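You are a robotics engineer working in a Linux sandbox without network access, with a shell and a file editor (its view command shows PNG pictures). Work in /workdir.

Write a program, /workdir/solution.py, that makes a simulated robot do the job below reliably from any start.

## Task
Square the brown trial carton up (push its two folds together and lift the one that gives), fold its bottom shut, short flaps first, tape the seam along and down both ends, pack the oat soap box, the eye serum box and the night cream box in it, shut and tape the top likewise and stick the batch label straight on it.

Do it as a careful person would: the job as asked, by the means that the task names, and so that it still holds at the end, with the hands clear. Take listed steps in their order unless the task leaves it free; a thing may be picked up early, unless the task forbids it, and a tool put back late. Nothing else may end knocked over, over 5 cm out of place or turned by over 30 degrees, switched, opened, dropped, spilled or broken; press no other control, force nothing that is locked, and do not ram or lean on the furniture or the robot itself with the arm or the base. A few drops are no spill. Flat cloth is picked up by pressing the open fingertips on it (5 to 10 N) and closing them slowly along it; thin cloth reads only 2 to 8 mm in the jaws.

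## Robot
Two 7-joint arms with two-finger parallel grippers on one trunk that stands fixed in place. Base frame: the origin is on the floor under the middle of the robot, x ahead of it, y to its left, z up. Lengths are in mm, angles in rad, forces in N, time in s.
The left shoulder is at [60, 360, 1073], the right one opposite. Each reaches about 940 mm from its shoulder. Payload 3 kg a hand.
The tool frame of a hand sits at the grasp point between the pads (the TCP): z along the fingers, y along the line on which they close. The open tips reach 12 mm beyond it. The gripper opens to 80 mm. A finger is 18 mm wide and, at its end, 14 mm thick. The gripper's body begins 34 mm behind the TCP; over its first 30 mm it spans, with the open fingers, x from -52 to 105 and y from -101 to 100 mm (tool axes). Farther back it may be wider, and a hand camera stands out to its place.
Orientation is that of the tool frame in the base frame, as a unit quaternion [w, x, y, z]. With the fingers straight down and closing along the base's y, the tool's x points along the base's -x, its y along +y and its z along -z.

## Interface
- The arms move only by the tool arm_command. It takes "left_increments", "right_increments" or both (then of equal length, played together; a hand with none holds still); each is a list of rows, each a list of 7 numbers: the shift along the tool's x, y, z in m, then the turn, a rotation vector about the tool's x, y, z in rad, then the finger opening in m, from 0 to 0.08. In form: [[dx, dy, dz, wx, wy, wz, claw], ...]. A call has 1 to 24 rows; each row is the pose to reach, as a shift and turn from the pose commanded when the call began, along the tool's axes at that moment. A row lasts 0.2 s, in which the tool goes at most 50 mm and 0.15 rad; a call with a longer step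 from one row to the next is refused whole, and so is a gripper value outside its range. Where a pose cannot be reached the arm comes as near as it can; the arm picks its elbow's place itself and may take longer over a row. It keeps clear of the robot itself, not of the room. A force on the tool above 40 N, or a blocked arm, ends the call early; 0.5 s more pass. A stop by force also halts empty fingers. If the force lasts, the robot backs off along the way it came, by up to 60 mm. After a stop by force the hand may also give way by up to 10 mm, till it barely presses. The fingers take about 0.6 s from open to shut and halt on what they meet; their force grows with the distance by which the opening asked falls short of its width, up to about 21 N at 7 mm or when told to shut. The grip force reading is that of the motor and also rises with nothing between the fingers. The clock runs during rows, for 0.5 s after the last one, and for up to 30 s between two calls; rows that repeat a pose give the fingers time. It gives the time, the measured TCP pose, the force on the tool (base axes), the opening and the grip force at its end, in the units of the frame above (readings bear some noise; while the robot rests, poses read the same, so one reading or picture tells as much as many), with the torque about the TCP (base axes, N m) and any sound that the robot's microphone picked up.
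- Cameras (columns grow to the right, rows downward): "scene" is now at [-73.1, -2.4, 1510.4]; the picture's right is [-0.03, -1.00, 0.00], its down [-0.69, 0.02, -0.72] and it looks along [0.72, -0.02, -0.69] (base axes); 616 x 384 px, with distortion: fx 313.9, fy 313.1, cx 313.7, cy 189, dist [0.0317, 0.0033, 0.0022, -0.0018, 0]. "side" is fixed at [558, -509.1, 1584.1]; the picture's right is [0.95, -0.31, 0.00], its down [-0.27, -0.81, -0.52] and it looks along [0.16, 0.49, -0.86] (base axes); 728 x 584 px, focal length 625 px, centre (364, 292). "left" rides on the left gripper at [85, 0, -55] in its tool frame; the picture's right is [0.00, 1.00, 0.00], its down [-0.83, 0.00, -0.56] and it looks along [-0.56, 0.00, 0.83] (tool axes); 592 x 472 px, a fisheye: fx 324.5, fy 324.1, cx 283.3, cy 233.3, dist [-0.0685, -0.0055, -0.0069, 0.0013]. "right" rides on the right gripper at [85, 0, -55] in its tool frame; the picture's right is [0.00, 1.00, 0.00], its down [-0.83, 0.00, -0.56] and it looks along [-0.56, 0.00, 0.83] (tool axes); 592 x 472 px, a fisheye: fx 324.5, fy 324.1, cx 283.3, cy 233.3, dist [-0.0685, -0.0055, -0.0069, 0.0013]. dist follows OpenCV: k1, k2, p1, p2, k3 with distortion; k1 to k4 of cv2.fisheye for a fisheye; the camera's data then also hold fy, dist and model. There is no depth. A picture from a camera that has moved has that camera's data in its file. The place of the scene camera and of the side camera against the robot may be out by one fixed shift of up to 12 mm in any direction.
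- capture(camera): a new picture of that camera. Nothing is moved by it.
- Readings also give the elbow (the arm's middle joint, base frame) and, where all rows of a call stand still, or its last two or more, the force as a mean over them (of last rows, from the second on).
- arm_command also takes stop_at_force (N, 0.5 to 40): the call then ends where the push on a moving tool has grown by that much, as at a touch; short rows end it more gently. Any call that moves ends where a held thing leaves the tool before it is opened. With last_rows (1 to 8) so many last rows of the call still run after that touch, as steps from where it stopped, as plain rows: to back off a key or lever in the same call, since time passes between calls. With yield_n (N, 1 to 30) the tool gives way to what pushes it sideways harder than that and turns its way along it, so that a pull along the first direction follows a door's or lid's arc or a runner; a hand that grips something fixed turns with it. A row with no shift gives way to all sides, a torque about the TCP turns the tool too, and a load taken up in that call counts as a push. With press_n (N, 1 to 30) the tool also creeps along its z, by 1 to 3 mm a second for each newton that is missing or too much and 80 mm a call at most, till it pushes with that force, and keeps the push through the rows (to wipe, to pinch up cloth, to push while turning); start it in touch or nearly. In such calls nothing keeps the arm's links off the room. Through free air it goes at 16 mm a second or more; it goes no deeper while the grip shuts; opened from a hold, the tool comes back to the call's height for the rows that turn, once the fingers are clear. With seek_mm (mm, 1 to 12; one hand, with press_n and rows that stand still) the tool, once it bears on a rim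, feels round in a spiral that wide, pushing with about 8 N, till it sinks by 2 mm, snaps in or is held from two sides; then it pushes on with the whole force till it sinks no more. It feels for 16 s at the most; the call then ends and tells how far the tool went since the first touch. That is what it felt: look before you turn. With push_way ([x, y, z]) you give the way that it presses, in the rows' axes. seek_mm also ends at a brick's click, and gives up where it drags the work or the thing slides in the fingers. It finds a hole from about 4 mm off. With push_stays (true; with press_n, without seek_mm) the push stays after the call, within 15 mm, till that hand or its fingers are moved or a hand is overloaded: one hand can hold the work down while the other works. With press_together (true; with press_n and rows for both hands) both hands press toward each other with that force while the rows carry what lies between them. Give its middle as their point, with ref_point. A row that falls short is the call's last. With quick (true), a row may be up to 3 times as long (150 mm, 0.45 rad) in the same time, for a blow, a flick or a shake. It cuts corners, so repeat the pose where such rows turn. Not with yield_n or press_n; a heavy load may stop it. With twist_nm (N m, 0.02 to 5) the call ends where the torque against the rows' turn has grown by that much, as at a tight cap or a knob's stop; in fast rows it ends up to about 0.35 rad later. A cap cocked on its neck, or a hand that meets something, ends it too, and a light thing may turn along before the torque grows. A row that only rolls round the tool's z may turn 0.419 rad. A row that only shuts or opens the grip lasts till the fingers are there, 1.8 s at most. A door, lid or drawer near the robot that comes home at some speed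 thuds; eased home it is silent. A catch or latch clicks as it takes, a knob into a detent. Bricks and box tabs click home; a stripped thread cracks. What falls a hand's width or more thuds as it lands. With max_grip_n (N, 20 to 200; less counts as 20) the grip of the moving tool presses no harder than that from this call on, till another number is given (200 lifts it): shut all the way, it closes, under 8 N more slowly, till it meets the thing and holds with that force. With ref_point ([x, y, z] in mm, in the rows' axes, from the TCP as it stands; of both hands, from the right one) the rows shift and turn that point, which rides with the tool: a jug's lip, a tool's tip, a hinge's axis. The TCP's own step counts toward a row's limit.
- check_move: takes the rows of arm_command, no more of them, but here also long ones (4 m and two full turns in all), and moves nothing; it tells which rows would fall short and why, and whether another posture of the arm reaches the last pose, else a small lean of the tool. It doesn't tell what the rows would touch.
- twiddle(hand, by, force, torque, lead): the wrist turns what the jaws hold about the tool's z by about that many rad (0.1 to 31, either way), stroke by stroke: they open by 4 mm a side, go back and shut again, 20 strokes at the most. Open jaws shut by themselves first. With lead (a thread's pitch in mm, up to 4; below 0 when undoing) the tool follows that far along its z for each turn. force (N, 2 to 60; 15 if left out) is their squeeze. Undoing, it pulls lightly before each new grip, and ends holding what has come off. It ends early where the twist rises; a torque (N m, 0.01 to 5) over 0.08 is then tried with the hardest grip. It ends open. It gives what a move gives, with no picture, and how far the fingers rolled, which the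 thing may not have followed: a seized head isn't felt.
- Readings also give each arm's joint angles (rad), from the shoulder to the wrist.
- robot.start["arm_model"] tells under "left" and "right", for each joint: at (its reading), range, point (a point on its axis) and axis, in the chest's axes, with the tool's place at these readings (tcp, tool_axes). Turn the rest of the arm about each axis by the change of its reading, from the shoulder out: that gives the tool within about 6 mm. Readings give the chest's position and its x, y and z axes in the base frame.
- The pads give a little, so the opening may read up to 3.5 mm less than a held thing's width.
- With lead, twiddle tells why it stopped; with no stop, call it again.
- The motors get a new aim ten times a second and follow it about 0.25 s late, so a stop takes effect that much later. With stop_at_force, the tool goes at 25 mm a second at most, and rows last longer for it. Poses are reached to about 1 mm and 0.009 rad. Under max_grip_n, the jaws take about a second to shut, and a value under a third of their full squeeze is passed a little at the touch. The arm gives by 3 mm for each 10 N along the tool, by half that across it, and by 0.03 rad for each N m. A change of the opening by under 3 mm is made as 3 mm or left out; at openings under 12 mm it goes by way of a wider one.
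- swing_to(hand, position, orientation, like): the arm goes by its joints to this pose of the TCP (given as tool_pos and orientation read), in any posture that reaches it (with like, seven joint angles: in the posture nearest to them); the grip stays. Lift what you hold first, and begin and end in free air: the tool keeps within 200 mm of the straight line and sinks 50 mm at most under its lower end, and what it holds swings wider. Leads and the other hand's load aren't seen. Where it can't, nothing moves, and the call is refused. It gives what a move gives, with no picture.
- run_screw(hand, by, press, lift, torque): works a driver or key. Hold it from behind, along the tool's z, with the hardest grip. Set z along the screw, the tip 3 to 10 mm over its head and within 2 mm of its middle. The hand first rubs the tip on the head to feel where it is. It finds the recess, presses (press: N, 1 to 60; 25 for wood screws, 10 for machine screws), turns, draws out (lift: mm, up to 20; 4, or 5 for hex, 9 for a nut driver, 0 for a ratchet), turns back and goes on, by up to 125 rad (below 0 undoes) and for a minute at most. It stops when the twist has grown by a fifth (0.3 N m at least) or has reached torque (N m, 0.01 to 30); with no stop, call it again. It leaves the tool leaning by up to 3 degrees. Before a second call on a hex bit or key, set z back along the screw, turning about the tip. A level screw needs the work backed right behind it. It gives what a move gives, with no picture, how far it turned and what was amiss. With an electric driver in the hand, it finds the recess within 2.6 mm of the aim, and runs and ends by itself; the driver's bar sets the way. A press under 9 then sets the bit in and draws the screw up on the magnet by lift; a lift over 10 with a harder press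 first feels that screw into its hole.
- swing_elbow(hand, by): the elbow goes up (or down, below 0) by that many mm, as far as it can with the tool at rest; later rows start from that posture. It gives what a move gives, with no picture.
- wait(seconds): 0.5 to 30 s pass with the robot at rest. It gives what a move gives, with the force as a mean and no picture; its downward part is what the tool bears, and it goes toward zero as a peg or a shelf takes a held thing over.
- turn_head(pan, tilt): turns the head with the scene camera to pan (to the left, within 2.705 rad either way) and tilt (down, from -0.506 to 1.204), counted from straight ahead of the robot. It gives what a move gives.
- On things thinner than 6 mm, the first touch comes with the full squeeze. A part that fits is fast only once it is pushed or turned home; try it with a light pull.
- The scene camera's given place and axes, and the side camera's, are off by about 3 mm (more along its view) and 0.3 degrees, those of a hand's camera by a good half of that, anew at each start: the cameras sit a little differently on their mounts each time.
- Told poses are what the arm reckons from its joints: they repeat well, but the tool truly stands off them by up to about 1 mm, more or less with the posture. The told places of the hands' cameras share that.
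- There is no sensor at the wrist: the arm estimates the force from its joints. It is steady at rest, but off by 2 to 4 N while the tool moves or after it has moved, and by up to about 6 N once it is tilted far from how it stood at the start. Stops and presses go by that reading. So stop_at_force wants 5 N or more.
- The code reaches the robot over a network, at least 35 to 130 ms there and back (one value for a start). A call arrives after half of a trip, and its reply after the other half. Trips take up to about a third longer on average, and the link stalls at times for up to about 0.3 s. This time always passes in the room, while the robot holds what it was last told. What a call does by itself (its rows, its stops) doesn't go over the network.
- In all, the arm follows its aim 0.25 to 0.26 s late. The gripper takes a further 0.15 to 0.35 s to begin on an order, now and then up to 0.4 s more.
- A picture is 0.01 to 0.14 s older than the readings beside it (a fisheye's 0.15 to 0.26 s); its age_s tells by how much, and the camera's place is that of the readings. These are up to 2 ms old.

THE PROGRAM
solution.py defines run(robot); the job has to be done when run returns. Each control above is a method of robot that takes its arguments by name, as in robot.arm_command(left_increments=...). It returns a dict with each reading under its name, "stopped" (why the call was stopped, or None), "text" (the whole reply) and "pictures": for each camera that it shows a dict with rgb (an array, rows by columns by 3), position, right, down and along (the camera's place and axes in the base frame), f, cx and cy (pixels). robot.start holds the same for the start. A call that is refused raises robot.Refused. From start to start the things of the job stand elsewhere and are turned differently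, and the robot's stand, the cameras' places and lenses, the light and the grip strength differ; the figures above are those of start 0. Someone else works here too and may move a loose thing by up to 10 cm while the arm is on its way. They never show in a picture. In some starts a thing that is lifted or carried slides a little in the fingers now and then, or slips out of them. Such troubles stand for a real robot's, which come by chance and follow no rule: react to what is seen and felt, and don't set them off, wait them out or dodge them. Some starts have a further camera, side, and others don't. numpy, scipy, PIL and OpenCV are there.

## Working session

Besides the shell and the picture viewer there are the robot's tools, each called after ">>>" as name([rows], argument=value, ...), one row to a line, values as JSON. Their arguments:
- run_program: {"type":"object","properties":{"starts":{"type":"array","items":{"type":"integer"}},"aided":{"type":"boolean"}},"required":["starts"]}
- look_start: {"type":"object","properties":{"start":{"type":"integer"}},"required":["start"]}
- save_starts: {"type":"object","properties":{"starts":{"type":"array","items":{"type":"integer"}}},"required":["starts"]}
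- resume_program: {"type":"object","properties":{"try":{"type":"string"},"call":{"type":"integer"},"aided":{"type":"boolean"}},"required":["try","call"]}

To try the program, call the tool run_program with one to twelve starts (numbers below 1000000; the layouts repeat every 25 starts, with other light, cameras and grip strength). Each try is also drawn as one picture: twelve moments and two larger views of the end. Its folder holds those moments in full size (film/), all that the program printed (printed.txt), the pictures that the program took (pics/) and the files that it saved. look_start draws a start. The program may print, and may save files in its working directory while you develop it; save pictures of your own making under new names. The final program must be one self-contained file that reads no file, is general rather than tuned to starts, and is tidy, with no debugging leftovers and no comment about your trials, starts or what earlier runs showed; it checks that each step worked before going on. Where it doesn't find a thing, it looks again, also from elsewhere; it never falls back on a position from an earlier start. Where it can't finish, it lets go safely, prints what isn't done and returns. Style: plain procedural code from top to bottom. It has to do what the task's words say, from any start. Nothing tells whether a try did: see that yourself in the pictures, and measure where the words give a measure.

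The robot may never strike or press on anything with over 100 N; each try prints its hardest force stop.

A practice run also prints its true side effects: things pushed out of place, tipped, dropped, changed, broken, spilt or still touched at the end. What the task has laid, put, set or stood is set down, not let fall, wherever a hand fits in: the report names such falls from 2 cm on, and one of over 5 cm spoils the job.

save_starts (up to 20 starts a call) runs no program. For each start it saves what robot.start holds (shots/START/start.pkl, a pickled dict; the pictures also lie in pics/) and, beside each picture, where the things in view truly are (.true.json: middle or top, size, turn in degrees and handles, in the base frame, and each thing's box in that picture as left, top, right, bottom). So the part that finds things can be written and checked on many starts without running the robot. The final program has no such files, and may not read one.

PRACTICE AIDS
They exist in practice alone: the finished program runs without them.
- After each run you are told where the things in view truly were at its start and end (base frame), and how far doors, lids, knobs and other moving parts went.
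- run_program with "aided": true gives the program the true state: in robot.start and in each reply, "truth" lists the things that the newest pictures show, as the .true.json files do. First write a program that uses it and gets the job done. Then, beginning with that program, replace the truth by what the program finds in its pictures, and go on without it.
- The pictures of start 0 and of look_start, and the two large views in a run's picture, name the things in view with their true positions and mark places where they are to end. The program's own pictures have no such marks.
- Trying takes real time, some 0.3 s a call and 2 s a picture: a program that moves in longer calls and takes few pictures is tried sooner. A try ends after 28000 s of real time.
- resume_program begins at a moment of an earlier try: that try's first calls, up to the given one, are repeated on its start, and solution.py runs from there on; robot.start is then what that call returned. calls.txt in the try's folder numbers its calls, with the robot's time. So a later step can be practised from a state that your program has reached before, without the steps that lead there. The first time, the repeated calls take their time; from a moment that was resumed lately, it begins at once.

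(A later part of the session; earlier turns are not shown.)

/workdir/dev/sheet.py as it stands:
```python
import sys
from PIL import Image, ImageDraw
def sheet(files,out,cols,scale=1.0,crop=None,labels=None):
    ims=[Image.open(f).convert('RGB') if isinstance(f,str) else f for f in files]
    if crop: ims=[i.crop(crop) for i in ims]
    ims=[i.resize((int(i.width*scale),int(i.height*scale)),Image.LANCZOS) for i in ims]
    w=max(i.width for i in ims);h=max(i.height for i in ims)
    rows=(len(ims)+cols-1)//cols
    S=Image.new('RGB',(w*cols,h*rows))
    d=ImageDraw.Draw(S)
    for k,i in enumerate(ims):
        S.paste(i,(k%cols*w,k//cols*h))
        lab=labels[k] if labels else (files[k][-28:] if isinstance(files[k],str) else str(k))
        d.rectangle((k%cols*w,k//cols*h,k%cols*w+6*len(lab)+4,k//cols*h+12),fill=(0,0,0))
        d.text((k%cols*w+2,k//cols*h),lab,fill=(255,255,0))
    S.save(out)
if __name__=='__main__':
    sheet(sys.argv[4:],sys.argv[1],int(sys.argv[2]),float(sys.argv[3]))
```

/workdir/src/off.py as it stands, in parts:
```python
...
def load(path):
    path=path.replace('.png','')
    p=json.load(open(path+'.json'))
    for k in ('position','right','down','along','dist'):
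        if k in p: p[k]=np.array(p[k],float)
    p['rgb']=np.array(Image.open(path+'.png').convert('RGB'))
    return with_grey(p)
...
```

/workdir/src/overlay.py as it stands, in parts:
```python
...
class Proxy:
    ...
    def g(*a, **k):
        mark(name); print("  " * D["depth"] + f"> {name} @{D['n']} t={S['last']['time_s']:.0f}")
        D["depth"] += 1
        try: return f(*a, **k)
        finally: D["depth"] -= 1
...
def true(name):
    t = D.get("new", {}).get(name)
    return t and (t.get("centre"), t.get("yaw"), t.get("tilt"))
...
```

>>> run_program(starts=[0,7], aided=true)

```text
start 0: the program ran to its end; ended at 516 s after 251 calls; force stops 0; side effects: tc carton back bottom is still touched; tc gun is still touched; picture: runs/058_start0/film.png
truly, at the start (base frame, mm): brown trial carton middle [735.0, 105.0, 732.0], turned -90.0 degrees; oat soap box middle [609.0, -346.0, 745.0], turned 164.0 degrees; brown trial carton inside top [690.0, 105.0, 808.0], turned -90.0 degrees; eye serum box middle [826.0, -206.0, 747.0], turned -142.0 degrees; night cream box middle [751.0, -374.0, 750.0], turned -60.0 degrees; batch label middle [675.0, 315.0, 805.0], turned -90.0 degrees; label feeder middle [701.0, 315.0, 767.0], turned -90.0 degrees; brown trial carton left bottom flap middle [650.0, 140.0, 738.0], turned to 0.0 degrees (shut 90.0, open 0.0); brown trial carton left wall middle [735.0, 140.0, 738.0], turned to 2.0 degrees (shut 90.0, open 0.0); brown trial carton front bottom flap middle [646.0, 105.0, 732.0], turned to 0.0 degrees (shut 90.0, open 0.0); blue tape gun middle [764.0, 469.0, 759.0], turned 10.0 degrees; brown trial carton left top flap middle [820.0, 140.0, 738.0], turned to 0.0 degrees (shut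 90.0, open 0.0); brown trial carton right bottom flap middle [650.0, -80.0, 734.0], turned to -0.0 degrees (shut 90.0, open 0.0); brown trial carton back bottom flap middle [646.0, -45.0, 741.0], turned to 0.0 degrees (shut 90.0, open 0.0); brown trial carton front top flap middle [824.0, 105.0, 732.0], turned to 0.0 degrees (shut 90.0, open 0.0); brown trial carton right wall middle [735.0, -80.0, 734.0], turned to 2.0 degrees (shut 90.0, open 0.0)
truly, at the end (base frame, mm): brown trial carton middle [611.0, 119.0, 856.0], turned -142.0 degrees; oat soap box middle [625.0, -514.0, 745.0], turned 180.0 degrees; brown trial carton inside top [658.0, 58.0, 901.0], turned -142.0 degrees; eye serum box middle [815.0, -514.0, 747.0], turned -180.0 degrees; night cream box middle [715.0, -514.0, 750.0], turned -90.0 degrees; batch label middle [675.0, 315.0, 805.0], turned -90.0 degrees; brown trial carton back bottom flap middle [679.0, 26.0, 907.0], turned to 90.3 degrees (shut 90.0, open 0.0); brown trial carton back wall middle [703.0, -4.0, 856.0], turned to 91.3 degrees (shut 90.0, open 0.0); blue tape gun middle [533.0, -39.0, 1003.0], turned -137.0 degrees; brown trial carton left bottom flap middle [715.0, 103.0, 903.0], turned to 90.0 degrees (shut 90.0, open 0.0); brown trial carton right bottom flap middle [599.0, 12.0, 903.0], turned to 90.0 degrees (shut 90.0, open 0.0); brown trial carton front bottom flap middle [635.0, 89.0, 907.0], turned to 90.3 degrees (shut 90.0, open 0.0); brown trial carton left wall middle [746.0, 126.0, 856.0], turned to 88.7 degrees (shut 90.0, open 0.0); brown trial carton right wall middle [569.0, -11.0, 856.0], turned to 88.7 degrees (shut 90.0, open 0.0); brown trial carton back top flap middle [702.0, -4.0, 768.0], turned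 to 0.9 degrees (shut 90.0, open 0.0); brown trial carton left top flap middle [746.0, 126.0, 772.0], turned to 0.0 degrees (shut 90.0, open 0.0)
truly, parts that move: brown trial carton left bottom flap turns from 90 (shut) to 0 (open) degrees: 0 at the start, 0 to 149.3 on the way, 90 at the end; brown trial carton left wall turns from 90 (shut) to 0 (open) degrees: 2 at the start, 2 to 135 on the way, 88.7 at the end; brown trial carton front bottom flap turns from 90 (shut) to 0 (open) degrees: 0 at the start, -76.3 to 90.3 on the way, 90.3 at the end; brown trial carton left top flap turns from 90 (shut) to 0 (open) degrees: 0 at the start, 0 to 0 on the way, 0 at the end; brown trial carton right bottom flap turns from 90 (shut) to 0 (open) degrees: -0 at the start, -0 to 152.6 on the way, 90 at the end; brown trial carton back bottom flap turns from 90 (shut) to 0 (open) degrees: 0 at the start, -74.2 to 90.3 on the way, 90.3 at the end; brown trial carton front top flap turns from 90 (shut) to 0 (open) degrees: 0 at the start, 0 to 1.5 on the way, 0.7 at the end; brown trial carton right wall turns from 90 (shut) to 0 (open) degrees: 2 at the start, 2 to 135 on the way, 88.7 at the end

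END @251 t=515.5 real=646

start 7: the program ran to its end; ended at 179 s after 104 calls; force stops 0; side effects: none; picture: runs/058_start7/film.png
truly, at the start (base frame, mm): brown trial carton middle [714.0, 208.0, 732.0], turned -89.0 degrees; oat soap box middle [626.0, -235.0, 745.0], turned -31.0 degrees; brown trial carton inside top [669.0, 207.0, 808.0], turned -89.0 degrees; eye serum box middle [840.0, -171.0, 747.0], turned -99.0 degrees; night cream box middle [629.0, -118.0, 750.0], turned -146.0 degrees; batch label middle [713.0, 453.0, 805.0], turned -94.0 degrees; brown trial carton left bottom flap middle [628.0, 241.0, 738.0], turned to 0.0 degrees (shut 90.0, open 0.0); brown trial carton front bottom flap middle [625.0, 206.0, 732.0], turned to 0.0 degrees (shut 90.0, open 0.0); brown trial carton left wall middle [713.0, 243.0, 738.0], turned to 2.0 degrees (shut 90.0, open 0.0); label feeder middle [739.0, 451.0, 767.0], turned -94.0 degrees; brown trial carton back bottom flap middle [628.0, 56.0, 741.0], turned to 0.0 degrees (shut 90.0, open 0.0); brown trial carton left top flap middle [798.0, 245.0, 738.0], turned to 0.0 degrees (shut 90.0, open 0.0); brown trial carton front top flap middle [803.0, 210.0, 732.0], turned to 0.0 degrees (shut 90.0, open 0.0); brown trial carton back wall middle [717.0, 59.0, 741.0], turned to 178.0 degrees (shut 90.0, open 0.0)
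truly, at the end (base frame, mm): brown trial carton middle [714.0, -15.0, 732.0], turned -101.0 degrees; oat soap box middle [607.0, -359.0, 745.0], turned 0.0 degrees; brown trial carton inside top [670.0, -6.0, 808.0], turned -101.0 degrees; eye serum box middle [792.0, -360.0, 747.0], turned -180.0 degrees; night cream box middle [695.0, -360.0, 750.0], turned -180.0 degrees; batch label middle [713.0, 453.0, 805.0], turned -94.0 degrees; brown trial carton left bottom flap middle [637.0, 36.0, 738.0], turned to 0.0 degrees (shut 90.0, open 0.0); brown trial carton front bottom flap middle [627.0, 2.0, 732.0], turned to 0.0 degrees (shut 90.0, open 0.0); brown trial carton left wall middle [721.0, 19.0, 738.0], turned to 2.0 degrees (shut 90.0, open 0.0); brown trial carton back bottom flap middle [597.0, -144.0, 741.0], turned to 0.0 degrees (shut 90.0, open 0.0); brown trial carton back wall middle [684.0, -162.0, 741.0], turned to 178.0 degrees (shut 90.0, open 0.0); brown trial carton left top flap middle [804.0, 3.0, 738.0], turned to 0.0 degrees (shut 90.0, open 0.0); brown trial carton front top flap middle [801.0, -33.0, 732.0], turned to 0.0 degrees (shut 90.0, open 0.0); brown trial carton right bottom flap middle [594.0, -180.0, 734.0], turned to -0.0 degrees (shut 90.0, open 0.0); brown trial carton right wall middle [677.0, -197.0, 734.0], turned to 2.0 degrees (shut 90.0, open 0.0); brown trial carton back top flap middle [771.0, -180.0, 741.0], turned to 0.0 degrees (shut 90.0, open 0.0)
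truly, parts that move: brown trial carton left bottom flap turns from 90 (shut) to 0 (open) degrees: 0 at the start, 0 to 0 on the way, 0 at the end; brown trial carton front bottom flap turns from 90 (shut) to 0 (open) degrees: 0 at the start, 0 to 0 on the way, 0 at the end; brown trial carton left wall turns from 90 (shut) to 0 (open) degrees: 2 at the start, 2 to 2 on the way, 2 at the end; brown trial carton back bottom flap turns from 90 (shut) to 0 (open) degrees: 0 at the start, 0 to 0 on the way, 0 at the end; brown trial carton left top flap turns from 90 (shut) to 0 (open) degrees: 0 at the start, 0 to 0 on the way, 0 at the end; brown trial carton front top flap turns from 90 (shut) to 0 (open) degrees: 0 at the start, 0 to 0 on the way, 0 at the end; brown trial carton back wall turns from 90 (shut) to 0 (open) degrees: 178 at the start, 178 to 178 on the way, 178 at the end; brown trial carton back top flap turns from 90 (shut) to 0 (open) degrees: 0 at the start, 0 to 0 on the way, 0 at the end

END @104 t=178.6 real=212
```

```bash
cd /workdir; ./lg 058_start0 | grep -v '^    box' | cut -c1-210 | tail -n +8; echo -----; ./lg 058_start7 | tail -22 | cut -c1-200
```

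```text
> take_box @40 t=59
    park eye serum box [ 823.9 -208.7  755. ] lean [  0.   0. -57.] -> [ 811. -513.  730.]
STEP 2 square the carton @55 t=87
> fetch_carton @55 t=87
    flat (array([737.5,  28.4, 730. ]), np.float64(90.47019419232429))
    T  @61 bb=0 bw=178 fb=0 lb=0 lw=2 rb=-0 rw=2 | mid [735.  30. 736.] az 90.0 | inside [690.0, 105.0, 808.0] y-90 tNone
    flat (array([ 726.7, -120.5,  730. ]), np.float64(94.28544412476897))
    T  @69 bb=0 bw=178 fb=0 lb=0 lw=2 rb=-0 rw=2 | mid [ 724. -119.  736.] az 93.6 | inside [675.0, -47.0, 808.0] y-86 tNone
    flat (array([ 700.4, -118.2,  730. ]), np.float64(92.29421600030508))
    T  @77 bb=0 bw=178 fb=0 lb=0 lw=2 rb=-0 rw=2 | mid [ 698.  -116.5  736. ] az 91.6 | inside [652.0, -43.0, 808.0] y-88 tNone
> pop_open @77 t=130
    [table] @81 l [690.3  92.5 742.6] e[0. 0. 0.] F[-1.6  0.6  3. ] g44.1
    [table] @81 r [ 709.  -328.1  741.8] e[ 0.1 -0.1 -0. ] F[-0.6  0.1  1.1] g44.3
    [in] @82 l [691.   72.2 742.9] e[-0.1  0.7 -0.2] F[-1.2  4.7  1.1] g44.1
    [in] @82 r [ 708.3 -314.3  744.4] e[-0.  -1.3  0.1] F[-0.2 -5.1  1.6] g44.3
    [pressed] @84 l [693.8  83.9 742.6] e[ 2.7 12.4 -0.5] F[-2.  23.8  3.9] g44.1
    [pressed] @84 r [ 708.1 -302.2  744.3] e[0. 0. 0.] F[  1.8 -26.3   0.4] g44.3
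    T  @85 bb=0 bw=178 fb=0 lb=0 lw=2 rw=2 | mid [ 699. -109.  736.] az 92.1 | inside [651.0, -36.0, 808.0] y-88 tNone
    [lift] @86 l [694.1  85.3 742.9] e[ 3.  13.8 -0.2] F[-2.1 25.8  3.4] g44.1
    [lift] @86 r [ 708.4 -297.7  771.8] e[0. 0. 0.] F[  0.6 -27.8   2.6] g44.1
    T  @87 bb=0 bw=167 fb=0 lb=0 lw=13 rw=13 | mid [ 699.  -106.5  750. ] az 92.1 | inside [651.0, -35.0, 808.0] y-88 tNone
    [lift] @88 l [694.   85.5 742.8] e[ 2.9 14.  -0.3] F[-2.1 26.   3.7] g44.1
    [lift] @88 r [ 708.3 -288.5  801.5] e[0. 0. 0.] F[ -2.2 -27.7   8.4] g44.3
    T  @89 bb=0 bw=155 fb=0 lb=0 lw=25 rw=25 | mid [ 698.5 -101.5  765. ] az 92.3 | inside [651.0, -35.0, 808.0] y-88 tNone
    [lift] @90 l [692.5  78.  742.6] e[ 1.4  6.5 -0.5] F[-2.2 14.5  1.7] g44.1
    [lift] @90 r [ 708.5 -287.4  819.8] e[0. 0. 0.] F[  1.  -10.5   4.4] g44.3
    T  @91 bb=0 bw=147 fb=0 lb=0 lw=33 rw=33 | mid [ 699.5 -105.   774.5] az 92.3 | inside [652.0, -43.0, 809.0] y-88 tNone
    [lift] @92 l [692.1  76.2 742.8] e[ 1.   4.7 -0.3] F[-1.4 11.7  1.7] g44.1
    [lift] @92 r [ 707.7 -274.3  841. ] e[0. 0. 0.] F[ 1.7 -8.   3.8] g44.3
    T  @93 bb=0 bw=137 fb=0 lb=0 lw=43 rb=-0 rw=43 | mid [698.5 -99.  784.5] az 92.3 | inside [652.0, -46.0, 809.0] y-88 tNone
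    [held] @95 l [692.9  74.6 747. ] e[0.2 0.3 0.3] F[-0.7  1.5 -0.7] g44.1
    [held] @95 r [ 704.6 -231.4  863.7] e[-0.5  2.2 -2.4] F[-0.3 -2.8  0.7] g44.3
    T  @96 bb=0 bw=112 fb=0 lb=0 lw=68 rb=-0 rw=68 | mid [697.  -79.  807.5] az 92.0 | inside [652.0, -53.0, 814.0] y-88 tNone
    [let] @97 l [692.9  74.4 747.5] e[0.2 0.1 0.8] F[-0.6  1.2  0.5] g44.1
    [let] @97 r [ 707.  -307.8  778.4] e[-1.1  2.4 -2.5] F[ 0.2 -0.9  0.2] g44.3
    T  @98 bb=0 bw=157 fb=0 lb=0 lw=23 rw=23 | mid [ 698.5 -118.5  764. ] az 92.3 | inside [651.0, -52.0, 812.0] y-88 tNone
    tube (array([693.1,  65.2, 730. ]), np.float64(92.29421600030508), 25.0)
    T  @101 bb=0 bw=157 fb=0 lb=0 lw=23 rw=23 | mid [ 698.  -118.5  763. ] az 92.1 | inside [651.0, -51.0, 808.0] y-88 tNone
> bend_square @101 t=172
    [flap] @106 l [576.2 -51.4 747.1] e[ 0.6 -1.8  8.4] F[-0.4  2.9 24.3] g0.0
    T  @107 bb=0 bw=158 fb=-0 lb=0 lw=22 rw=22 | mid [ 699. -119.  762.] az 91.5 | inside [652.0, -51.0, 808.0] y-88 tNone
    [125] @109 l [575.7 -50.8 747.3] e[ 0.1 -1.2  8.6] F[-0.3  2.2 24.1] g0.0
    [125] @109 r [699.  -90.1 852.9] e[-0.3  0.2 -0.3] F[1.7 1.1 3.3] g44.3
    T  @110 bb=0 bw=52 fb=-0 lb=0 lw=128 rb=-0 rw=128 | mid [695.5  -3.5 793. ] az 91.8 | inside [652.0, -51.0, 808.0] y-88 tNone
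    [128] @111 r [698.8 -85.1 847.7] e[-0.3 -0.4 -0.8] F[ 0.6 -0.8  2.2] g44.3
    [130] @112 r [698.3 -80.6 844.4] e[-0.6  0.5 -0.8] F[ 0.8 -2.6  3.7] g44.1
    [132] @113 r [698.4 -77.4 841.4] e[-0.4  0.2 -0.4] F[ 1.7 -1.1  2.1] g44.3
    [134] @114 r [698.9 -77.1 840.4] e[ 0.2 -2.9  2.1] F[-2.2 -7.   6. ] g43.5
    T  @115 bb=0 bw=45 fb=-0 lb=0 lw=135 rb=-0 rw=135 | mid [695.5   4.  786.5] az 91.8 | inside [652.0, -51.0, 809.0] y-88 tNone
    T let @118 bb=0 bw=88 fb=-0 lb=0 lw=92 rb=-0 rw=92 | mid [697.  -45.5 809. ] az 92.1 | inside [652.0, -50.0, 808.0] y-88 tNone
    T free @121 bb=0 bw=88 fb=-0 lb=0 lw=92 rb=-0 rw=92 | mid [697.  -45.5 809. ] az 92.1 | inside [652.0, -50.0, 809.0] y-88 tNone
    fit [688.8 -40.4  99.7  95.4] 0.971
    T  @127 bb=0 bw=88 fb=-0 lb=0 lw=92 rb=-0 rw=92 | mid [697.  -45.5 809. ] az 92.1 | inside [652.0, -50.0, 809.0] y-88 tNone
STEP 3 turn it bottom up @127 t=234
> tumble @127 t=234
    [clasp 113.8] @130 l [646.1  82.4 849.9] e[-0.5  4.3 -1.1] F[-1.4  9.8  0.1] g50.2
    [clasp 113.8] @130 r [ 689.3 -170.4  850.6] e[ 1.2 -4.2 -0.4] F[ 3.2 -7.1  2.3] g50.4
    [turned] @132 l [747.7  87.1 897.6] e[0.7 3.1 0.7] F[-0.5  6.3  2.6] g50.0
    [turned] @132 r [ 747.7 -168.7  896.4] e[ 0.7 -4.  -0.5] F[ 1.9 -7.2 -1.2] g50.4
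    T  @133 bb=0 bw=81 fb=0 lb=3 lw=99 rb=-0 rw=99 | mid [706.5 -52.  869. ] az 89.7 | inside [706.0, -58.0, 915.0] y-90 tNone
    [down] @134 l [747.6  86.2 877.8] e[0.6 2.2 0.9] F[-0.1  5.7  2.5] g49.8
    [down] @134 r [ 747.6 -168.2  876.8] e[ 0.6 -3.5 -0.1] F[ 2.7 -7.5  0.5] g50.2
    fit [707.6 -40.7  91.1] 0.982
    T  @142 bb=0 bw=88 fb=0 lb=1 lw=92 rb=-0 rw=92 | mid [703.5 -43.  856. ] az 90.3 | inside [704.0, -45.0, 901.0] y-90 tNone
STEP 4 bring the carton within reach @142 t=270
    fit [706.7 -40.3  91.3] 0.98
    T  @145 bb=0 bw=88 fb=0 lb=1 lw=92 rb=-0 rw=92 | mid [703.5 -43.  856. ] az 90.3 | inside [704.0, -45.0, 901.0] y-90 tNone
> slide_by_flap @145 t=272
    [flap] @148 r [630.4 -41.6 975.3] e[ 0.1  0.4 -0.2] F[0.6 0.7 1.4] g3.4
    fit [654.1  55.5  36.8] 0.972
    T  @155 bb=0 bw=92 fb=-0 lb=1 lw=88 rb=-0 rw=88 | mid [651.5  52.  856. ] az 36.1 | inside [653.0, 53.0, 901.0] y-144 tNone
STEP 5 spread its long flaps @155 t=295
    T spread @165 bb=-40 bw=92 fb=-41 lb=1 lw=88 rb=-0 rw=88 | mid [651.5  53.  856. ] az 36.8 | inside [653.0, 54.0, 901.0] y-143 tNone
    fit [654.2  56.7  37.6] 0.983
    T  @172 bb=-40 bw=92 fb=-41 lb=1 lw=88 rb=-0 rw=88 | mid [651.5  53.  856. ] az 36.8 | inside [653.0, 54.0, 901.0] y-143 tNone
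STEP 6 fold the bottom's short flaps @172 t=348
    [deep] @181 l [722.8 107.7 888.4] e[-2.4 -3.6  4.3] F[-5.3 -6.2  6.9] g0.0
    [deep] @181 r [584.4   4.  888. ] e[1.2 1.9 3.9] F[4.8 5.  5.9] g0.0
    T  @182 bb=-50 bw=90 fb=-53 lb=149 lw=90 rb=153 rw=90 | mid [655.5  55.  856. ] az 36.8 | inside [656.0, 55.0, 901.0] y-143 tNone
    T shorts @184 bb=-40 bw=91 fb=-41 lb=88 lw=89 rb=90 rw=89 | mid [657.  57. 856.] az 37.4 | inside [657.0, 58.0, 901.0] y-143 tNone
STEP 7 fold the bottom's long flaps @184 t=384
    [long] @189 l [625.8  93.  927.5] e[ 1.3 -2.2  6.7] F[ 0.9 -2.8 15.1] g0.0
    [long] @189 r [681.6  22.7 926.9] e[-2.2  4.6  6.1] F[-2.3  2.8  9.3] g0.0
    T  @190 bb=81 bt=2 bw=91 fb=78 lb=89 lw=89 rb=90 rw=89 | mid [657.   56.5 856. ] az 37.6 | inside [658.0, 58.0, 901.0] y-142 tNone
    T longs @192 bb=44 bt=2 bw=91 fb=43 lb=88 lw=89 rb=90 rw=89 | mid [657.5  56.5 856. ] az 37.7 | inside [659.0, 58.0, 901.0] y-142 tNone
STEP 8 tape the bottom @195 t=413
> take_gun @195 t=413
    white [670.9 303.2   0.3] 0.94 ([675.0, 315.0, 805.0], -90.0, 0)
    white [669.5 315.  180. ] 0.97 ([675.0, 315.0, 805.0], -90.0, 0)
    gun [716.9 429.2  10.7] 0.87 ([764.0, 469.0, 759.0], 10.0, 0)
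    gun [718.  443.7  10.8] 0.93 ([764.0, 469.0, 759.0], 10.0, 0)
    [nip] @210 l [718.6 443.8 778.1] e[0.6 0.1 0.1] F[-0.3  1.2  2. ] g21.9
    gun [708.8 492.9  11.5] 0.94 ([754.0, 519.0, 759.0], 11.0, 0)
    [deep] @218 l [709.6 493.3 742.5] e[0.8 0.4 0. ] F[ 0.  -0.5  3.1] g40.9
    [gun up] @220 l [709.2 492.8 769.2] e[ 0.4 -0.1 -0.8] F[-0.1 -0.4 -3.6] g22.0
    fit [657.8  58.8  38.2] 0.972
    T  @226 bb=44 bw=91 fb=43 lb=88 lw=89 rb=90 rw=89 | mid [657.5  56.5 856. ] az 37.7 | inside [659.0, 58.0, 901.0] y-142 tNone
> tack_flaps @226 t=468
    [hold] @228 r [595.8  10.5 922.6] e[0.6 1.  8.1] F[-1.  -0.3 14.8] g67.6
    T  @229 bb=88 bw=91 fb=88 lb=90 rb=90 rw=89 | inside [658.0, 58.0, 901.0] y-142 tNone
    roller @231 [ 22.    0.7 929.3] aim [ 22.1   0.  929.1] F [ 1.3  2.2 -1.3] g22.0 R [-0.3  0.1 13.8] []
    roller @232 [ 21.3   0.5 920.7] aim [ 22.1   0.  919.1] F [2.4 1.8 0.5] g22.0 R [ 0.2 -0.  13.1] []
    roller @233 [ 21.3   0.3 920.6] aim [ 24.1   0.  916.1] F [3.5 1.8 4.8] g21.9 R [ 0.2 -0.  13.1] ['rip']
    roller @234 [ 99.6   0.8 918.2] aim [102.1  -0.  914.4] F [0.7 2.1 3.3] g22.0 R [ 0.7 -0.1 12.9] ['rip', 'rip']
    roller @235 [113.7   0.6 894.9] aim [111.1  -0.  897. ] F [ 5.6  1.2 -2.3] g23.0 R [-1.2  0.1 13.1] []
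    roller @236 [113.7   0.1 865.3] aim [111.1  -0.  867. ] F [ 4.5  1.8 -1.1] g23.0 R [-0.4 -0.2 12.9] []
    T  @237 bb=90 bw=91 fb=90 lb=90 rb=90 rw=89 | inside [658.0, 58.0, 901.0] y-142 tNone
   ** 238 heard: snap
    roller @238 [113.7   0.1 865.6] aim [112.4   0.  865.3] F [ 5.5  1.9 -2.1] g23.2 R [-1.2  0.1 12.7] ['snap']
    roller @239 [140.3   0.4 970.4] aim [140.4  -0.  970.3] F [ 3.8  2.5 -1.6] g23.2 R [-0.   0.6 12.6] []
    T tacked @241 bb=90 bw=91 fb=90 lb=90 lw=89 rb=90 rw=89 | mid [656.5  56.5 856. ] az 37.7 | inside [658.0, 58.0, 901.0] y-142 tNone
> tape_seam @241 t=500
    [side] @243 r [696.8   6.3 923.3] e[-0.5  0.1  6.4] F[-2.2 -2.6 11.7] g0.0
    T  @244 bb=90 bw=91 fb=90 lb=90 lw=89 rb=90 rw=89 | mid [656.5  57.  856. ] az 37.5 | inside [658.0, 58.0, 901.0] y-142 tNone
    roller @245 [-148.4    0.6  959.2] aim [-148.   -0.  959.] F [ 3.6  1.9 -3.6] g22.0 R [-2.4 -0.3 11.5] []
    roller @246 [-138.6    0.   861. ] aim [-138.    0.  861.] F [ 1.6  0.8 -1.2] g22.0 R [-3.  -0.7 11.7] []
    roller @247 [-122.     0.4  860.6] aim [-117.   -0.  861.] F [-1.9  1.3 -2. ] g22.2 R [-1.6 -0.9 11.5] []
    roller @248 [-118.6    0.7  860.6] aim [-113.   -0.  861.] F [-2.1  2.5 -1.2] g22.4 R [-1.5 -0.9 11.5] []
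    roller @249 [-113.9    0.5  859.9] aim [-109.   -0.  861.] F [-2.   2.  -2.6] g23.0 R [-0.8 -0.7 11.2] []
    roller @250 [-110.9    0.2  860.4] aim [-105.   -0.  861.] F [-2.6  0.8 -3.4] g23.4 R [-1.2 -1.  11.5] []
    roller @251 [-106.9   -0.1  860.6] aim [-101.   -0.  861.] F [-1.8  0.4 -2.4] g23.8 R [-1.1 -0.9 11.5] []
    TROUBLE tape_shut the tape does not take
DEV EXC 251                 ~^^^^^^^^^
  File "solution.py", line 1271, in tape_seam
    near = -END + 4 * set_roller([(-END - 4 + 4 * k, top - 48, 0) for k in range(5)])
                      ~~~~~~~~~~^^^^^^^^^^^^^^^^^^^^^^^^^^^^^^^^^^^^^^^^^^^^^^^^^^^^^
  File "solution.py", line 1233, in set_roller
    raise RuntimeError("the tape does not take")
RuntimeError: the tape does not take

END @251 t=515.5 real=646
-----
    flat (array([716.8, 134.9, 730. ]), np.float64(91.78310767799726))
    T  @64 bb=0 bw=178 fb=0 lb=0 lw=2 rb=-0 rw=2 | mid [715.5 133.  736. ] az 91.3 | inside [669.0, 207.0, 808.0] y-89 tNone
    flat (array([689.6, -87.2, 730. ]), np.float64(78.31325095287546))
    T  @72 bb=0 bw=178 fb=0 lb=0 lw=2 rb=-0 rw=2 | mid [688.  -87.5 736. ] az 77.4 | inside [661.0, -5.0, 808.0] y-103 tNone
    flat (array([698.7, -85.7, 730. ]), np.float64(79.19955402691863))
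    T  @80 bb=0 bw=178 fb=0 lb=0 lw=2 rb=-0 rw=2 | mid [697. -87. 736.] az 78.5 | inside [668.0, -4.0, 808.0] y-102 tNone
    flat (array([698.2, -87. , 730. ]), np.float64(79.2458306495318))
    T  @88 bb=0 bw=178 fb=0 lb=0 lw=2 rb=-0 rw=2 | mid [696.5 -88.  736. ] az 78.7 | inside [668.0, -5.0, 808.0] y-101 tNone
    flat (array([699.4, -87.5, 730. ]), np.float64(79.29111130114357))
    T  @96 bb=0 bw=178 fb=0 lb=0 lw=2 rb=-0 rw=2 | mid [698. -88. 736.] az 78.5 | inside [669.0, -6.0, 808.0] y-101 tNone
    flat (array([700.3, -87.8, 730. ]), np.float64(79.22905464979269))
    T  @104 bb=0 bw=178 fb=0 lb=0 lw=2 rb=-0 rw=2 | mid [699. -89. 736.] az 78.5 | inside [670.0, -6.0, 808.0] y-101 tNone
    TROUBLE square_carton the flat carton could not be drawn into place
DEV EXC 104     ~~~~~~~~~~~~^^
  File "solution.py", line 1494, in g
    try: return f(*a, **k)
                ~^^^^^^^^^
  File "solution.py", line 780, in fetch_carton
    raise RuntimeError("the flat carton could not be drawn into place")
RuntimeError: the flat carton could not be drawn into place

END @104 t=178.6 real=212
```

```bash
cd /workdir; ./lg 054 | cut -c1-170 | tail -32; python3 - <<'E'
import json,glob
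for s in range(25):
    T=json.load(open(glob.glob(f'/workdir/shots/{s}/pics/*scene.true.json')[0]))
    T=T['things'] if isinstance(T,dict) else T
    d={t['name']:t for t in T}
    c=d.get('brown trial carton'); g=d.get('blue tape gun')
    print(s,c and (c.get('centre'),c['yaw']), g and g.get('centre'), end=' || ')
E
```

```text
    roller @221 [ 20.7   1.  920.8] aim [ 22.1  -0.  918.6] F [-0.1 -1.3 -1.7] g22.1 R [ 2.6 -0.7 13.2] []
    roller @222 [ 20.9   1.2 920.5] aim [ 24.1  -0.  915.6] F [-0.2 -1.   1.9] g22.1 R [ 2.7 -0.9 13.3] ['rip']
    roller @223 [ 97.9   0.6 918.5] aim [102.1  -0.  913.9] F [-1.2 -1.2 -0.1] g22.1 R [ 2.6 -0.9 13.5] ['rip', 'rip']
    roller @224 [115.7   1.  894.3] aim [111.1   0.  896.5] F [ 4.1 -2.2 -5.6] g22.8 R [ 0.6 -0.5 13.5] ['rip']
    roller @225 [115.    1.  864.2] aim [111.1   0.  866.5] F [ 4.9 -0.9 -4.3] g23.0 R [ 1.3 -0.6 13.5] ['rip']
    T  @226 bb=90 bw=91 fb=90 lb=90 lw=89 rb=90 rw=89 | mid [656.5  56.5 856.5] az 36.3 | inside [657.0, 57.0, 901.0] y-144 tNone
   ** 227 heard: snap
    roller @227 [114.9   0.  863.4] aim [112.4   0.  864.8] F [ 3.4 -1.3 -5.9] g23.0 R [-0.5 -1.7 12.8] ['snap']
    roller @228 [139.6   1.  969.9] aim [140.4   0.  969.8] F [ 0.2 -1.5 -5.6] g23.0 R [ 0.8 -2.1 12.6] []
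    T tacked @230 bb=90 bw=91 fb=90 lb=90 lw=89 rb=90 rw=89 | mid [656.5  56.  856. ] az 36.1 | inside [657.0, 57.0, 901.0] y-144 tNone
> tape_seam @230 t=466
    [side] @232 r [695.1   3.4 923.8] e[0.5 0.3 7.4] F[-3.5 -1.8 18.9] g0.0
    T  @233 bb=90 bw=91 fb=90 lb=90 lw=89 rb=90 rw=89 | mid [656.5  56.5 856. ] az 35.9 | inside [657.0, 57.0, 901.0] y-144 tNone
    roller @234 [-147.8   -0.3  959.2] aim [-148.     0.   958.5] F [-0.1 -0.8 -4.3] g22.1 R [ 1.5 -1.6 17.6] []
    roller @235 [-137.6    0.3  861.2] aim [-138.     0.   860.5] F [ 0.2 -3.3 -4.6] g22.1 R [ 2.  -1.3 17.4] []
    roller @236 [-124.    -0.3  860.5] aim [-117.    -0.   860.5] F [-3.9 -3.1 -5.2] g22.1 R [ 1.9 -1.3 17.6] ['rip']
    roller @237 [-120.6    0.1  897.5] aim [-113.     0.   898.5] F [-3.1 -1.4 -7.2] g22.3 R [ 1.9 -1.3 17.7] ['rip']
    roller @238 [-98.6  -0.2 925.6] aim [-99.1   0.  925.1] F [ 0.8 -1.6 -4.1] g22.1 R [ 1.4 -1.5 17.7] []
    roller @240 [ -6.2   0.3 917.1] aim [ -2.9  -0.  913.3] F [ 0.3 -2.2  0.9] g22.3 R [ 1.  -1.2 18.3] ['rip', 'rip', 'rip', 'rip']
    T  @241 bb=90 bw=91 fb=90 lb=90 lw=89 rb=90 rw=89 | mid [656.5  56.5 856. ] az 35.9 | inside [657.0, 57.0, 901.0] y-144 tNone
    roller @242 [100.    1.1 916.3] aim [102.1  -0.  913.9] F [ 1.  -1.8  1.2] g22.3 R [ 1.7 -1.4 17.4] ['rip', 'rip', 'rip']
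    roller @243 [116.    0.4 894.1] aim [111.1   0.  896.5] F [ 5.7 -1.8 -4.2] g23.0 R [ 1.3 -1.2 17.5] ['rip']
    roller @244 [115.4   0.3 856.9] aim [111.1   0.  859.5] F [ 6.1 -2.6 -4.2] g23.0 R [ 0.5 -1.1 18.4] ['rip']
    T  @245 bb=90 bw=91 fb=90 lb=90 lw=89 rb=90 rw=89 | mid [656.   56.5 856. ] az 36.0 | inside [657.0, 57.0, 901.0] y-144 tNone
   ** 246 heard: snap
    roller @246 [118.2   0.2 859.5] aim [112.4   0.  857.8] F [ 7.8 -1.2 -0.4] g23.0 R [-0.3 -1.1 18.7] ['snap']
    roller @247 [140.1  -0.2 970.1] aim [140.4   0.  969.8] F [ 0.7 -3.1 -6.6] g23.0 R [-0.2 -1.1 18.2] []
True
> lay_gun_down @248 t=515
    fit [659.5  59.   35.9] 0.979
    T  @259 bb=90 bw=91 fb=90 lb=90 lw=89 rb=90 rw=89 | mid [654.5  56.  856. ] az 36.1 | inside [655.0, 56.0, 901.0] y-144 tNone
END @269 t=565.5 real=217
0 ([735.0, 105.0, 732.0], -90.0) [764.0, 469.0, 759.0] || 1 None None || 2 ([735.0, 105.0, 732.0], -90.0) None || 3 None None || 4 ([704.0, 299.0, 732.0], -104.0) None || 5 ([682.0, 85.0, 732.0], -76.0) [764.0, 469.0, 759.0] || 6 ([649.0, 132.0, 732.0], -83.0) None || 7 ([714.0, 208.0, 732.0], -89.0) None || 8 None None || 9 ([682.0, 62.0, 732.0], -86.0) [814.0, 469.0, 759.0] || 10 ([735.0, 255.0, 732.0], -90.0) [764.0, 619.0, 759.0] || 11 ([735.0, 305.0, 732.0], -90.0) [764.0, 669.0, 759.0] || 12 None None || 13 ([765.0, 289.0, 732.0], -98.0) None || 14 ([699.0, 92.0, 732.0], -84.0) None || 15 None [764.0, 469.0, 759.0] || 16 ([735.0, 155.0, 732.0], -90.0) [764.0, 519.0, 759.0] || 17 None None || 18 ([735.0, 255.0, 732.0], -90.0) None || 19 ([727.0, 301.0, 732.0], -80.0) [764.0, 669.0, 759.0] || 20 ([655.0, 301.0, 732.0], -81.0) None || 21 ([735.0, 105.0, 732.0], -90.0) None || 22 ([715.0, 129.0, 732.0], -94.0) None || 23 ([710.0, 165.0, 732.0], -80.0) [764.0, 519.0, 759.0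] || 24 ([713.0, 156.0, 732.0], -98.0) None || 
```

```bash
cd /workdir; ls runs/058_start0/film; ls runs/058_start0/pics | grep png | tail -8; python3 dev/sheet.py /tmp/a.png 2 0.9 $(ls runs/058_start0/pics/*side.png | tail -2) $(ls runs/058_start0/film/* | tail -2)
```

```text
00_0s.png
01_21s.png
02_51s.png
03_77s.png
04_98s.png
05_124s.png
06_169s.png
07_221s.png
08_279s.png
09_353s.png
10_423s.png
11_516s.png
243_scene.png
246_left.png
255_left.png
266_right.png
270_side.png
278_side.png
283_side.png
286_side.png
```

View /tmp/a.png

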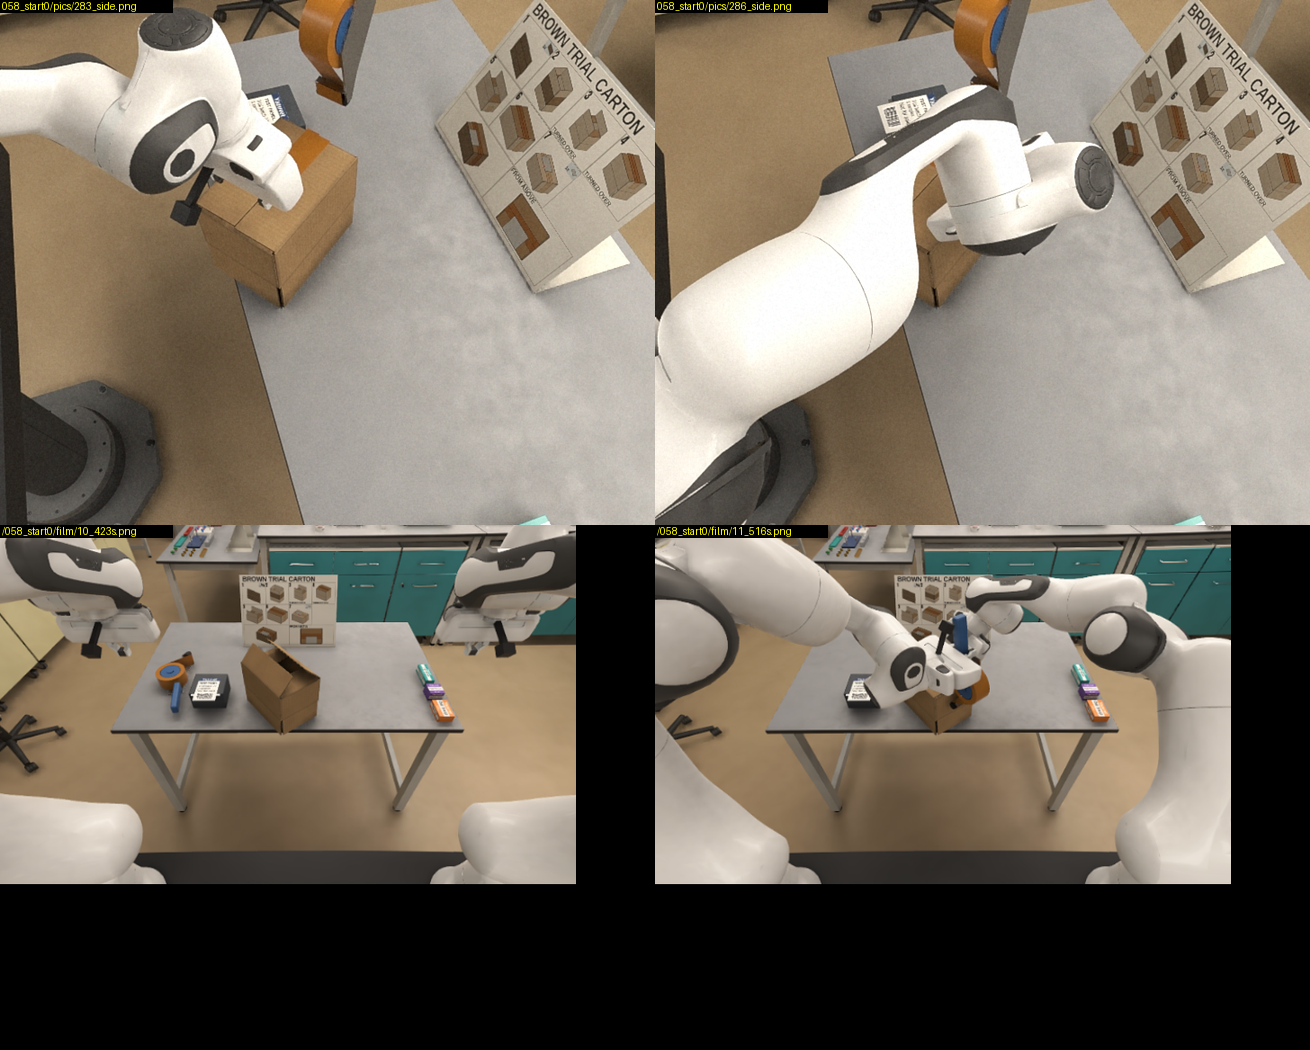

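```bash
cd /workdir/src; ./mk.py dev '
top=BOTTOM_UP+1.5
def M():
    pause(0.6); roller(); print("        M", np.round(vec(*S["last"]["left_moment"])@S["aim"]["left"][1]*100), "grip", S["last"]["left_gripper_force"])
travel("right", at_the_side(top + 50), top + 70, claw=0)
follow({"right": [at_the_side(top - 5)]}, step=8)
roll((0, top + 60, 55),step=40); M()
roll((0, top + 60, 10), (-END - 35, top + 50, 0), step=40); M()
roll((-END - 25, top - 48, 0), step=15); M()
for k in range(12):
    hand=-1.0*k
    n=roll((-END-8+6*k, top-48, hand),step=4); M(); peek("","scene"); print(true("blue tape gun"))
    if n: break
roll((-END-8+6*k, top-25, hand),step=4); M()
roll((-END-30, top-25, 0),step=8); M()
' 058_start0 tape_seam
```

```text
resume 058_start0 call 241
```

>>> resume_program(try="058_start0", call=241, aided=true)

```text
start 0: the program ran to its end; ended at 549 s after 48 calls; force stops 0; side effects: tc carton back bottom is still touched; tc gun is still touched; picture: runs/059_start0/film.png
truly, at the start (base frame, mm): brown trial carton middle [735.0, 105.0, 732.0], turned -90.0 degrees; oat soap box middle [609.0, -346.0, 745.0], turned 164.0 degrees; brown trial carton inside top [690.0, 105.0, 808.0], turned -90.0 degrees; eye serum box middle [826.0, -206.0, 747.0], turned -142.0 degrees; night cream box middle [751.0, -374.0, 750.0], turned -60.0 degrees; batch label middle [675.0, 315.0, 805.0], turned -90.0 degrees; label feeder middle [701.0, 315.0, 767.0], turned -90.0 degrees; brown trial carton left bottom flap middle [650.0, 140.0, 738.0], turned to 0.0 degrees (shut 90.0, open 0.0); brown trial carton left wall middle [735.0, 140.0, 738.0], turned to 2.0 degrees (shut 90.0, open 0.0); brown trial carton front bottom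 flap middle [646.0, 105.0, 732.0], turned to 0.0 degrees (shut 90.0, open 0.0); blue tape gun middle [764.0, 469.0, 759.0], turned 10.0 degrees; brown trial carton left top flap middle [820.0, 140.0, 738.0], turned to 0.0 degrees (shut 90.0, open 0.0); brown trial carton right bottom flap middle [650.0, -80.0, 734.0], turned to -0.0 degrees (shut 90.0, open 0.0); brown trial carton back bottom flap middle [646.0, -45.0, 741.0], turned to 0.0 degrees (shut 90.0, open 0.0); brown trial carton front top flap middle [824.0, 105.0, 732.0], turned to 0.0 degrees (shut 90.0, open 0.0); brown trial carton right wall middle [735.0, -80.0, 734.0], turned to 2.0 degrees (shut 90.0, open 0.0)
truly, at the end (base frame, mm): brown trial carton middle [614.0, 121.0, 856.0], turned -143.0 degrees; oat soap box middle [625.0, -514.0, 745.0], turned 180.0 degrees; brown trial carton inside top [660.0, 60.0, 901.0], turned -143.0 degrees; eye serum box middle [815.0, -514.0, 747.0], turned -180.0 degrees; night cream box middle [715.0, -514.0, 750.0], turned -90.0 degrees; batch label middle [675.0, 315.0, 805.0], turned -90.0 degrees; brown trial carton back bottom flap middle [681.0, 27.0, 907.0], turned to 90.3 degrees (shut 90.0, open 0.0); brown trial carton back wall middle [704.0, -4.0, 856.0], turned to 91.4 degrees (shut 90.0, open 0.0); blue tape gun middle [507.0, -60.0, 1017.0], turned -27.0 degrees; brown trial carton left bottom flap middle [717.0, 104.0, 903.0], turned to 90.0 degrees (shut 90.0, open 0.0); brown trial carton right bottom flap middle [601.0, 13.0, 903.0], turned to 90.0 degrees (shut 90.0, open 0.0); brown trial carton front bottom flap middle [637.0, 90.0, 907.0], turned to 90.2 degrees (shut 90.0, open 0.0); brown trial carton left wall middle [748.0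, 126.0, 856.0], turned to 88.6 degrees (shut 90.0, open 0.0); brown trial carton right wall middle [570.0, -9.0, 856.0], turned to 88.6 degrees (shut 90.0, open 0.0); brown trial carton back top flap middle [704.0, -3.0, 768.0], turned to 1.2 degrees (shut 90.0, open 0.0); brown trial carton left top flap middle [748.0, 126.0, 772.0], turned to 0.0 degrees (shut 90.0, open 0.0)
truly, parts that move: brown trial carton left bottom flap turns from 90 (shut) to 0 (open) degrees: 0 at the start, 0 to 149.3 on the way, 90 at the end; brown trial carton left wall turns from 90 (shut) to 0 (open) degrees: 2 at the start, 2 to 135 on the way, 88.6 at the end; brown trial carton front bottom flap turns from 90 (shut) to 0 (open) degrees: 0 at the start, -76.3 to 90.3 on the way, 90.2 at the end; brown trial carton left top flap turns from 90 (shut) to 0 (open) degrees: 0 at the start, 0 to 0 on the way, 0 at the end; brown trial carton right bottom flap turns from 90 (shut) to 0 (open) degrees: -0 at the start, -0 to 152.6 on the way, 90 at the end; brown trial carton back bottom flap turns from 90 (shut) to 0 (open) degrees: 0 at the start, -74.2 to 90.3 on the way, 90.3 at the end; brown trial carton front top flap turns from 90 (shut) to 0 (open) degrees: 0 at the start, 0 to 1.5 on the way, 0.7 at the end; brown trial carton right wall turns from 90 (shut) to 0 (open) degrees: 2 at the start, 2 to 135 on the way, 88.6 at the end
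        M [-38.  -3. -15.] grip 20.8
END @289 t=549.0 real=98
```

```bash
cd /workdir; ./lg | grep -v '^    T' | cut -c1-170
```

```text
    roller @244 [ -2.8   0.3 972.9] aim [ -2.9  -0.  972. ] F [ 2.6  2.5 -1.7] g23.2 R [-5.6 -0.8 17.6] []
    roller @245 [ -2.8   0.7 972.5] aim [ -2.9  -0.  972. ] F [ 2.3  2.4 -2.1] g23.2 R [-6.2 -1.  17.8] []
        M [-15. -18.  15.] grip 21.0
    roller @246 [-147.    -0.4  959.2] aim [-148.   -0.  959.] F [ 2.8  1.4 -2.6] g22.0 R [-5.8 -1.2 17.6] []
    roller @247 [-147.1   -0.4  959.3] aim [-148.   -0.  959.] F [ 2.7  1.3 -2.7] g22.0 R [-5.7 -1.1 17.7] []
        M [-19.   8. -21.] grip 21.3
    roller @248 [-137.6    0.   861.2] aim [-138.    0.  861.] F [ 3.6  0.5 -1.5] g22.0 R [-5.6 -1.1 17.6] []
    roller @249 [-137.9   -0.   861. ] aim [-138.    0.  861.] F [ 3.6  0.5 -1.5] g22.0 R [-5.5 -1.  17.6] []
        M [-26.  -4.   0.] grip 20.9
    roller @250 [-126.4    0.3  860.7] aim [-121.   -0.  861.] F [-1.8  2.2 -1.1] g22.0 R [-5.  -1.2 17.5] []
    roller @251 [-125.8   -0.1  860.6] aim [-121.   -0.  861.] F [-1.8  2.3 -1.2] g22.0 R [-4.8 -1.2 17.4] []
        M [-17.  -1. -60.] grip 21.3
([522.0, -49.0, 1002.0], -122.0, 91)
    roller @253 [-120.4   -0.8  860.4] aim [-114.9    0.   861. ] F [-1.9  2.4 -0.8] g22.2 R [-4.3 -1.4 17.3] []
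    roller @254 [-120.4   -0.7  860.3] aim [-114.9    0.   861. ] F [-1.9  2.3 -0.9] g22.2 R [-4.2 -1.4 17.2] []
        M [-15. -13. -80.] grip 21.3
([523.0, -48.0, 1001.0], -124.0, 91)
    roller @256 [-114.8   -0.6  860.4] aim [-108.8   -0.   861. ] F [-3.   2.1 -2.6] g23.0 R [-4.1 -1.3 17.4] []
    roller @257 [-114.5   -0.3  860.4] aim [-108.8   -0.   861. ] F [-3.   2.2 -2.7] g23.0 R [-3.8 -1.4 17.2] []
        M [ -4.  17. -74.] grip 21.4
([524.0, -47.0, 1001.0], -130.0, 91)
    roller @259 [-108.7   -0.8  860.4] aim [-102.7   -0.   861.1] F [-2.9  1.6 -2.3] g23.6 R [-3.6 -1.3 17.9] []
    roller @260 [-108.6   -1.   860.3] aim [-102.7   -0.   861.1] F [-3.2  2.1 -2.2] g23.6 R [-3.2 -1.4 17.6] []
        M [-10.   7. -86.] grip 21.3
([526.0, -46.0, 1000.0], -130.0, 91)
    roller @262 [-102.7   -1.1  861. ] aim [-96.7  -0.  861.1] F [-2.8  1.4 -1.9] g24.1 R [-3.  -1.4 17.5] []
    roller @263 [-102.6   -1.   861. ] aim [-96.7  -0.  861.1] F [-2.8  1.2 -2.1] g24.1 R [-3.1 -1.4 17.6] []
        M [-10.  16. -84.] grip 20.8
([528.0, -44.0, 1000.0], -132.0, 91)
    roller @265 [-97.2  -1.2 860.6] aim [-90.6   0.  861.1] F [-3.5  0.6 -2.1] g24.9 R [-3.6 -1.4 18. ] []
    roller @266 [-97.   -0.9 860.7] aim [-90.6   0.  861.1] F [-3.1  0.9 -1.6] g24.9 R [-2.9 -1.4 17.5] []
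        M [-11.   0. -96.] grip 21.0
([529.0, -43.0, 998.0], -133.0, 91)
    roller @268 [-91.7  -1.1 860.2] aim [-84.5   0.  861.1] F [-2.9  0.1 -1.9] g25.5 R [-3.1 -1.4 17.6] []
    roller @269 [-91.4  -1.  860.3] aim [-84.5   0.  861.1] F [-2.9 -0.1 -2.3] g25.5 R [-2.8 -1.4 17.5] []
        M [ -9.  15. -97.] grip 20.6
([531.0, -42.0, 997.0], -136.0, 91)
    roller @271 [-85.8  -0.9 860.3] aim [-78.4   0.  861.2] F [-2.1  0.4 -3.3] g26.0 R [-2.6 -1.3 17.5] []
    roller @272 [-85.6  -0.8 860.5] aim [-78.4   0.  861.2] F [-2.1  0.7 -3.1] g26.0 R [-2.6 -1.4 17.5] []
        M [-13.   9. -99.] grip 21.1
([532.0, -41.0, 996.0], -135.0, 91)
    roller @274 [-80.1  -1.3 860. ] aim [-72.3  -0.  861.2] F [-2.9  1.4 -1.7] g26.8 R [-2.5 -1.4 17.5] []
    roller @275 [-79.8  -1.8 860. ] aim [-72.3  -0.  861.2] F [-2.8  1.4 -1.7] g26.8 R [-2.2 -1.5 17.3] []
        M [ -16.    6. -116.] grip 20.6
([534.0, -40.0, 995.0], -137.0, 91)
    roller @277 [-75.7  -2.  859.3] aim [-66.2   0.  861.3] F [-4.2  1.5 -2.2] g27.4 R [-1.4 -1.3 17.4] []
    roller @278 [-75.6  -2.1 859.2] aim [-66.2   0.  861.3] F [-4.   1.4 -2.2] g27.4 R [-1.1 -1.4 17.1] []
        M [ -19.    9. -124.] grip 21.1
([535.0, -38.0, 994.0], -143.0, 90)
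    roller @280 [-71.2  -1.2 859.1] aim [-60.2  -0.  861.3] F [-6.3  1.4 -1.2] g27.9 R [-0.3 -1.4 17.1] []
    roller @281 [-71.   -1.2 859. ] aim [-60.2  -0.  861.3] F [-6.3  1.4 -1.1] g27.9 R [-0.2 -1.4 17. ] []
        M [   4.   -8. -135.] grip 21.2
([536.0, -37.0, 993.0], -149.0, 89)
    roller @283 [-69.   -1.9 858.1] aim [-54.1   0.  861.3] F [-7.2  1.2 -1.6] g27.9 R [ 2.2 -2.1 16.8] []
    roller @284 [-68.8  -1.9 857.9] aim [-54.1   0.  861.3] F [-6.9  1.2 -1.4] g28.1 R [ 2.6 -2.2 16.6] []
        M [ -15.   -3. -185.] grip 20.5
([537.0, -36.0, 992.0], -150.0, 89)
    roller @286 [-68.6  -1.2 880.1] aim [-54.1   0.  884.3] F [-6.9  3.1 -2.7] g28.1 R [ 3.5 -2.2 16.5] ['rip']
    roller @287 [-68.   -1.3 880.3] aim [-54.1   0.  884.3] F [-6.8  3.  -2.8] g28.1 R [ 3.4 -2.2 16.5] ['rip']
        M [ -23.    3. -182.] grip 20.8
    roller @288 [-143.1    0.4  884.6] aim [-143.   -0.  884.] F [ 3.4  2.3 -3. ] g22.0 R [ 3.1 -2.2 16.6] []
    roller @289 [-142.7    0.1  884.6] aim [-143.   -0.  884.] F [ 3.4  2.2 -3.1] g22.0 R [ 2.8 -2.2 16.8] []
        M [-38.  -3. -15.] grip 20.8
END @289 t=549.0 real=98
```

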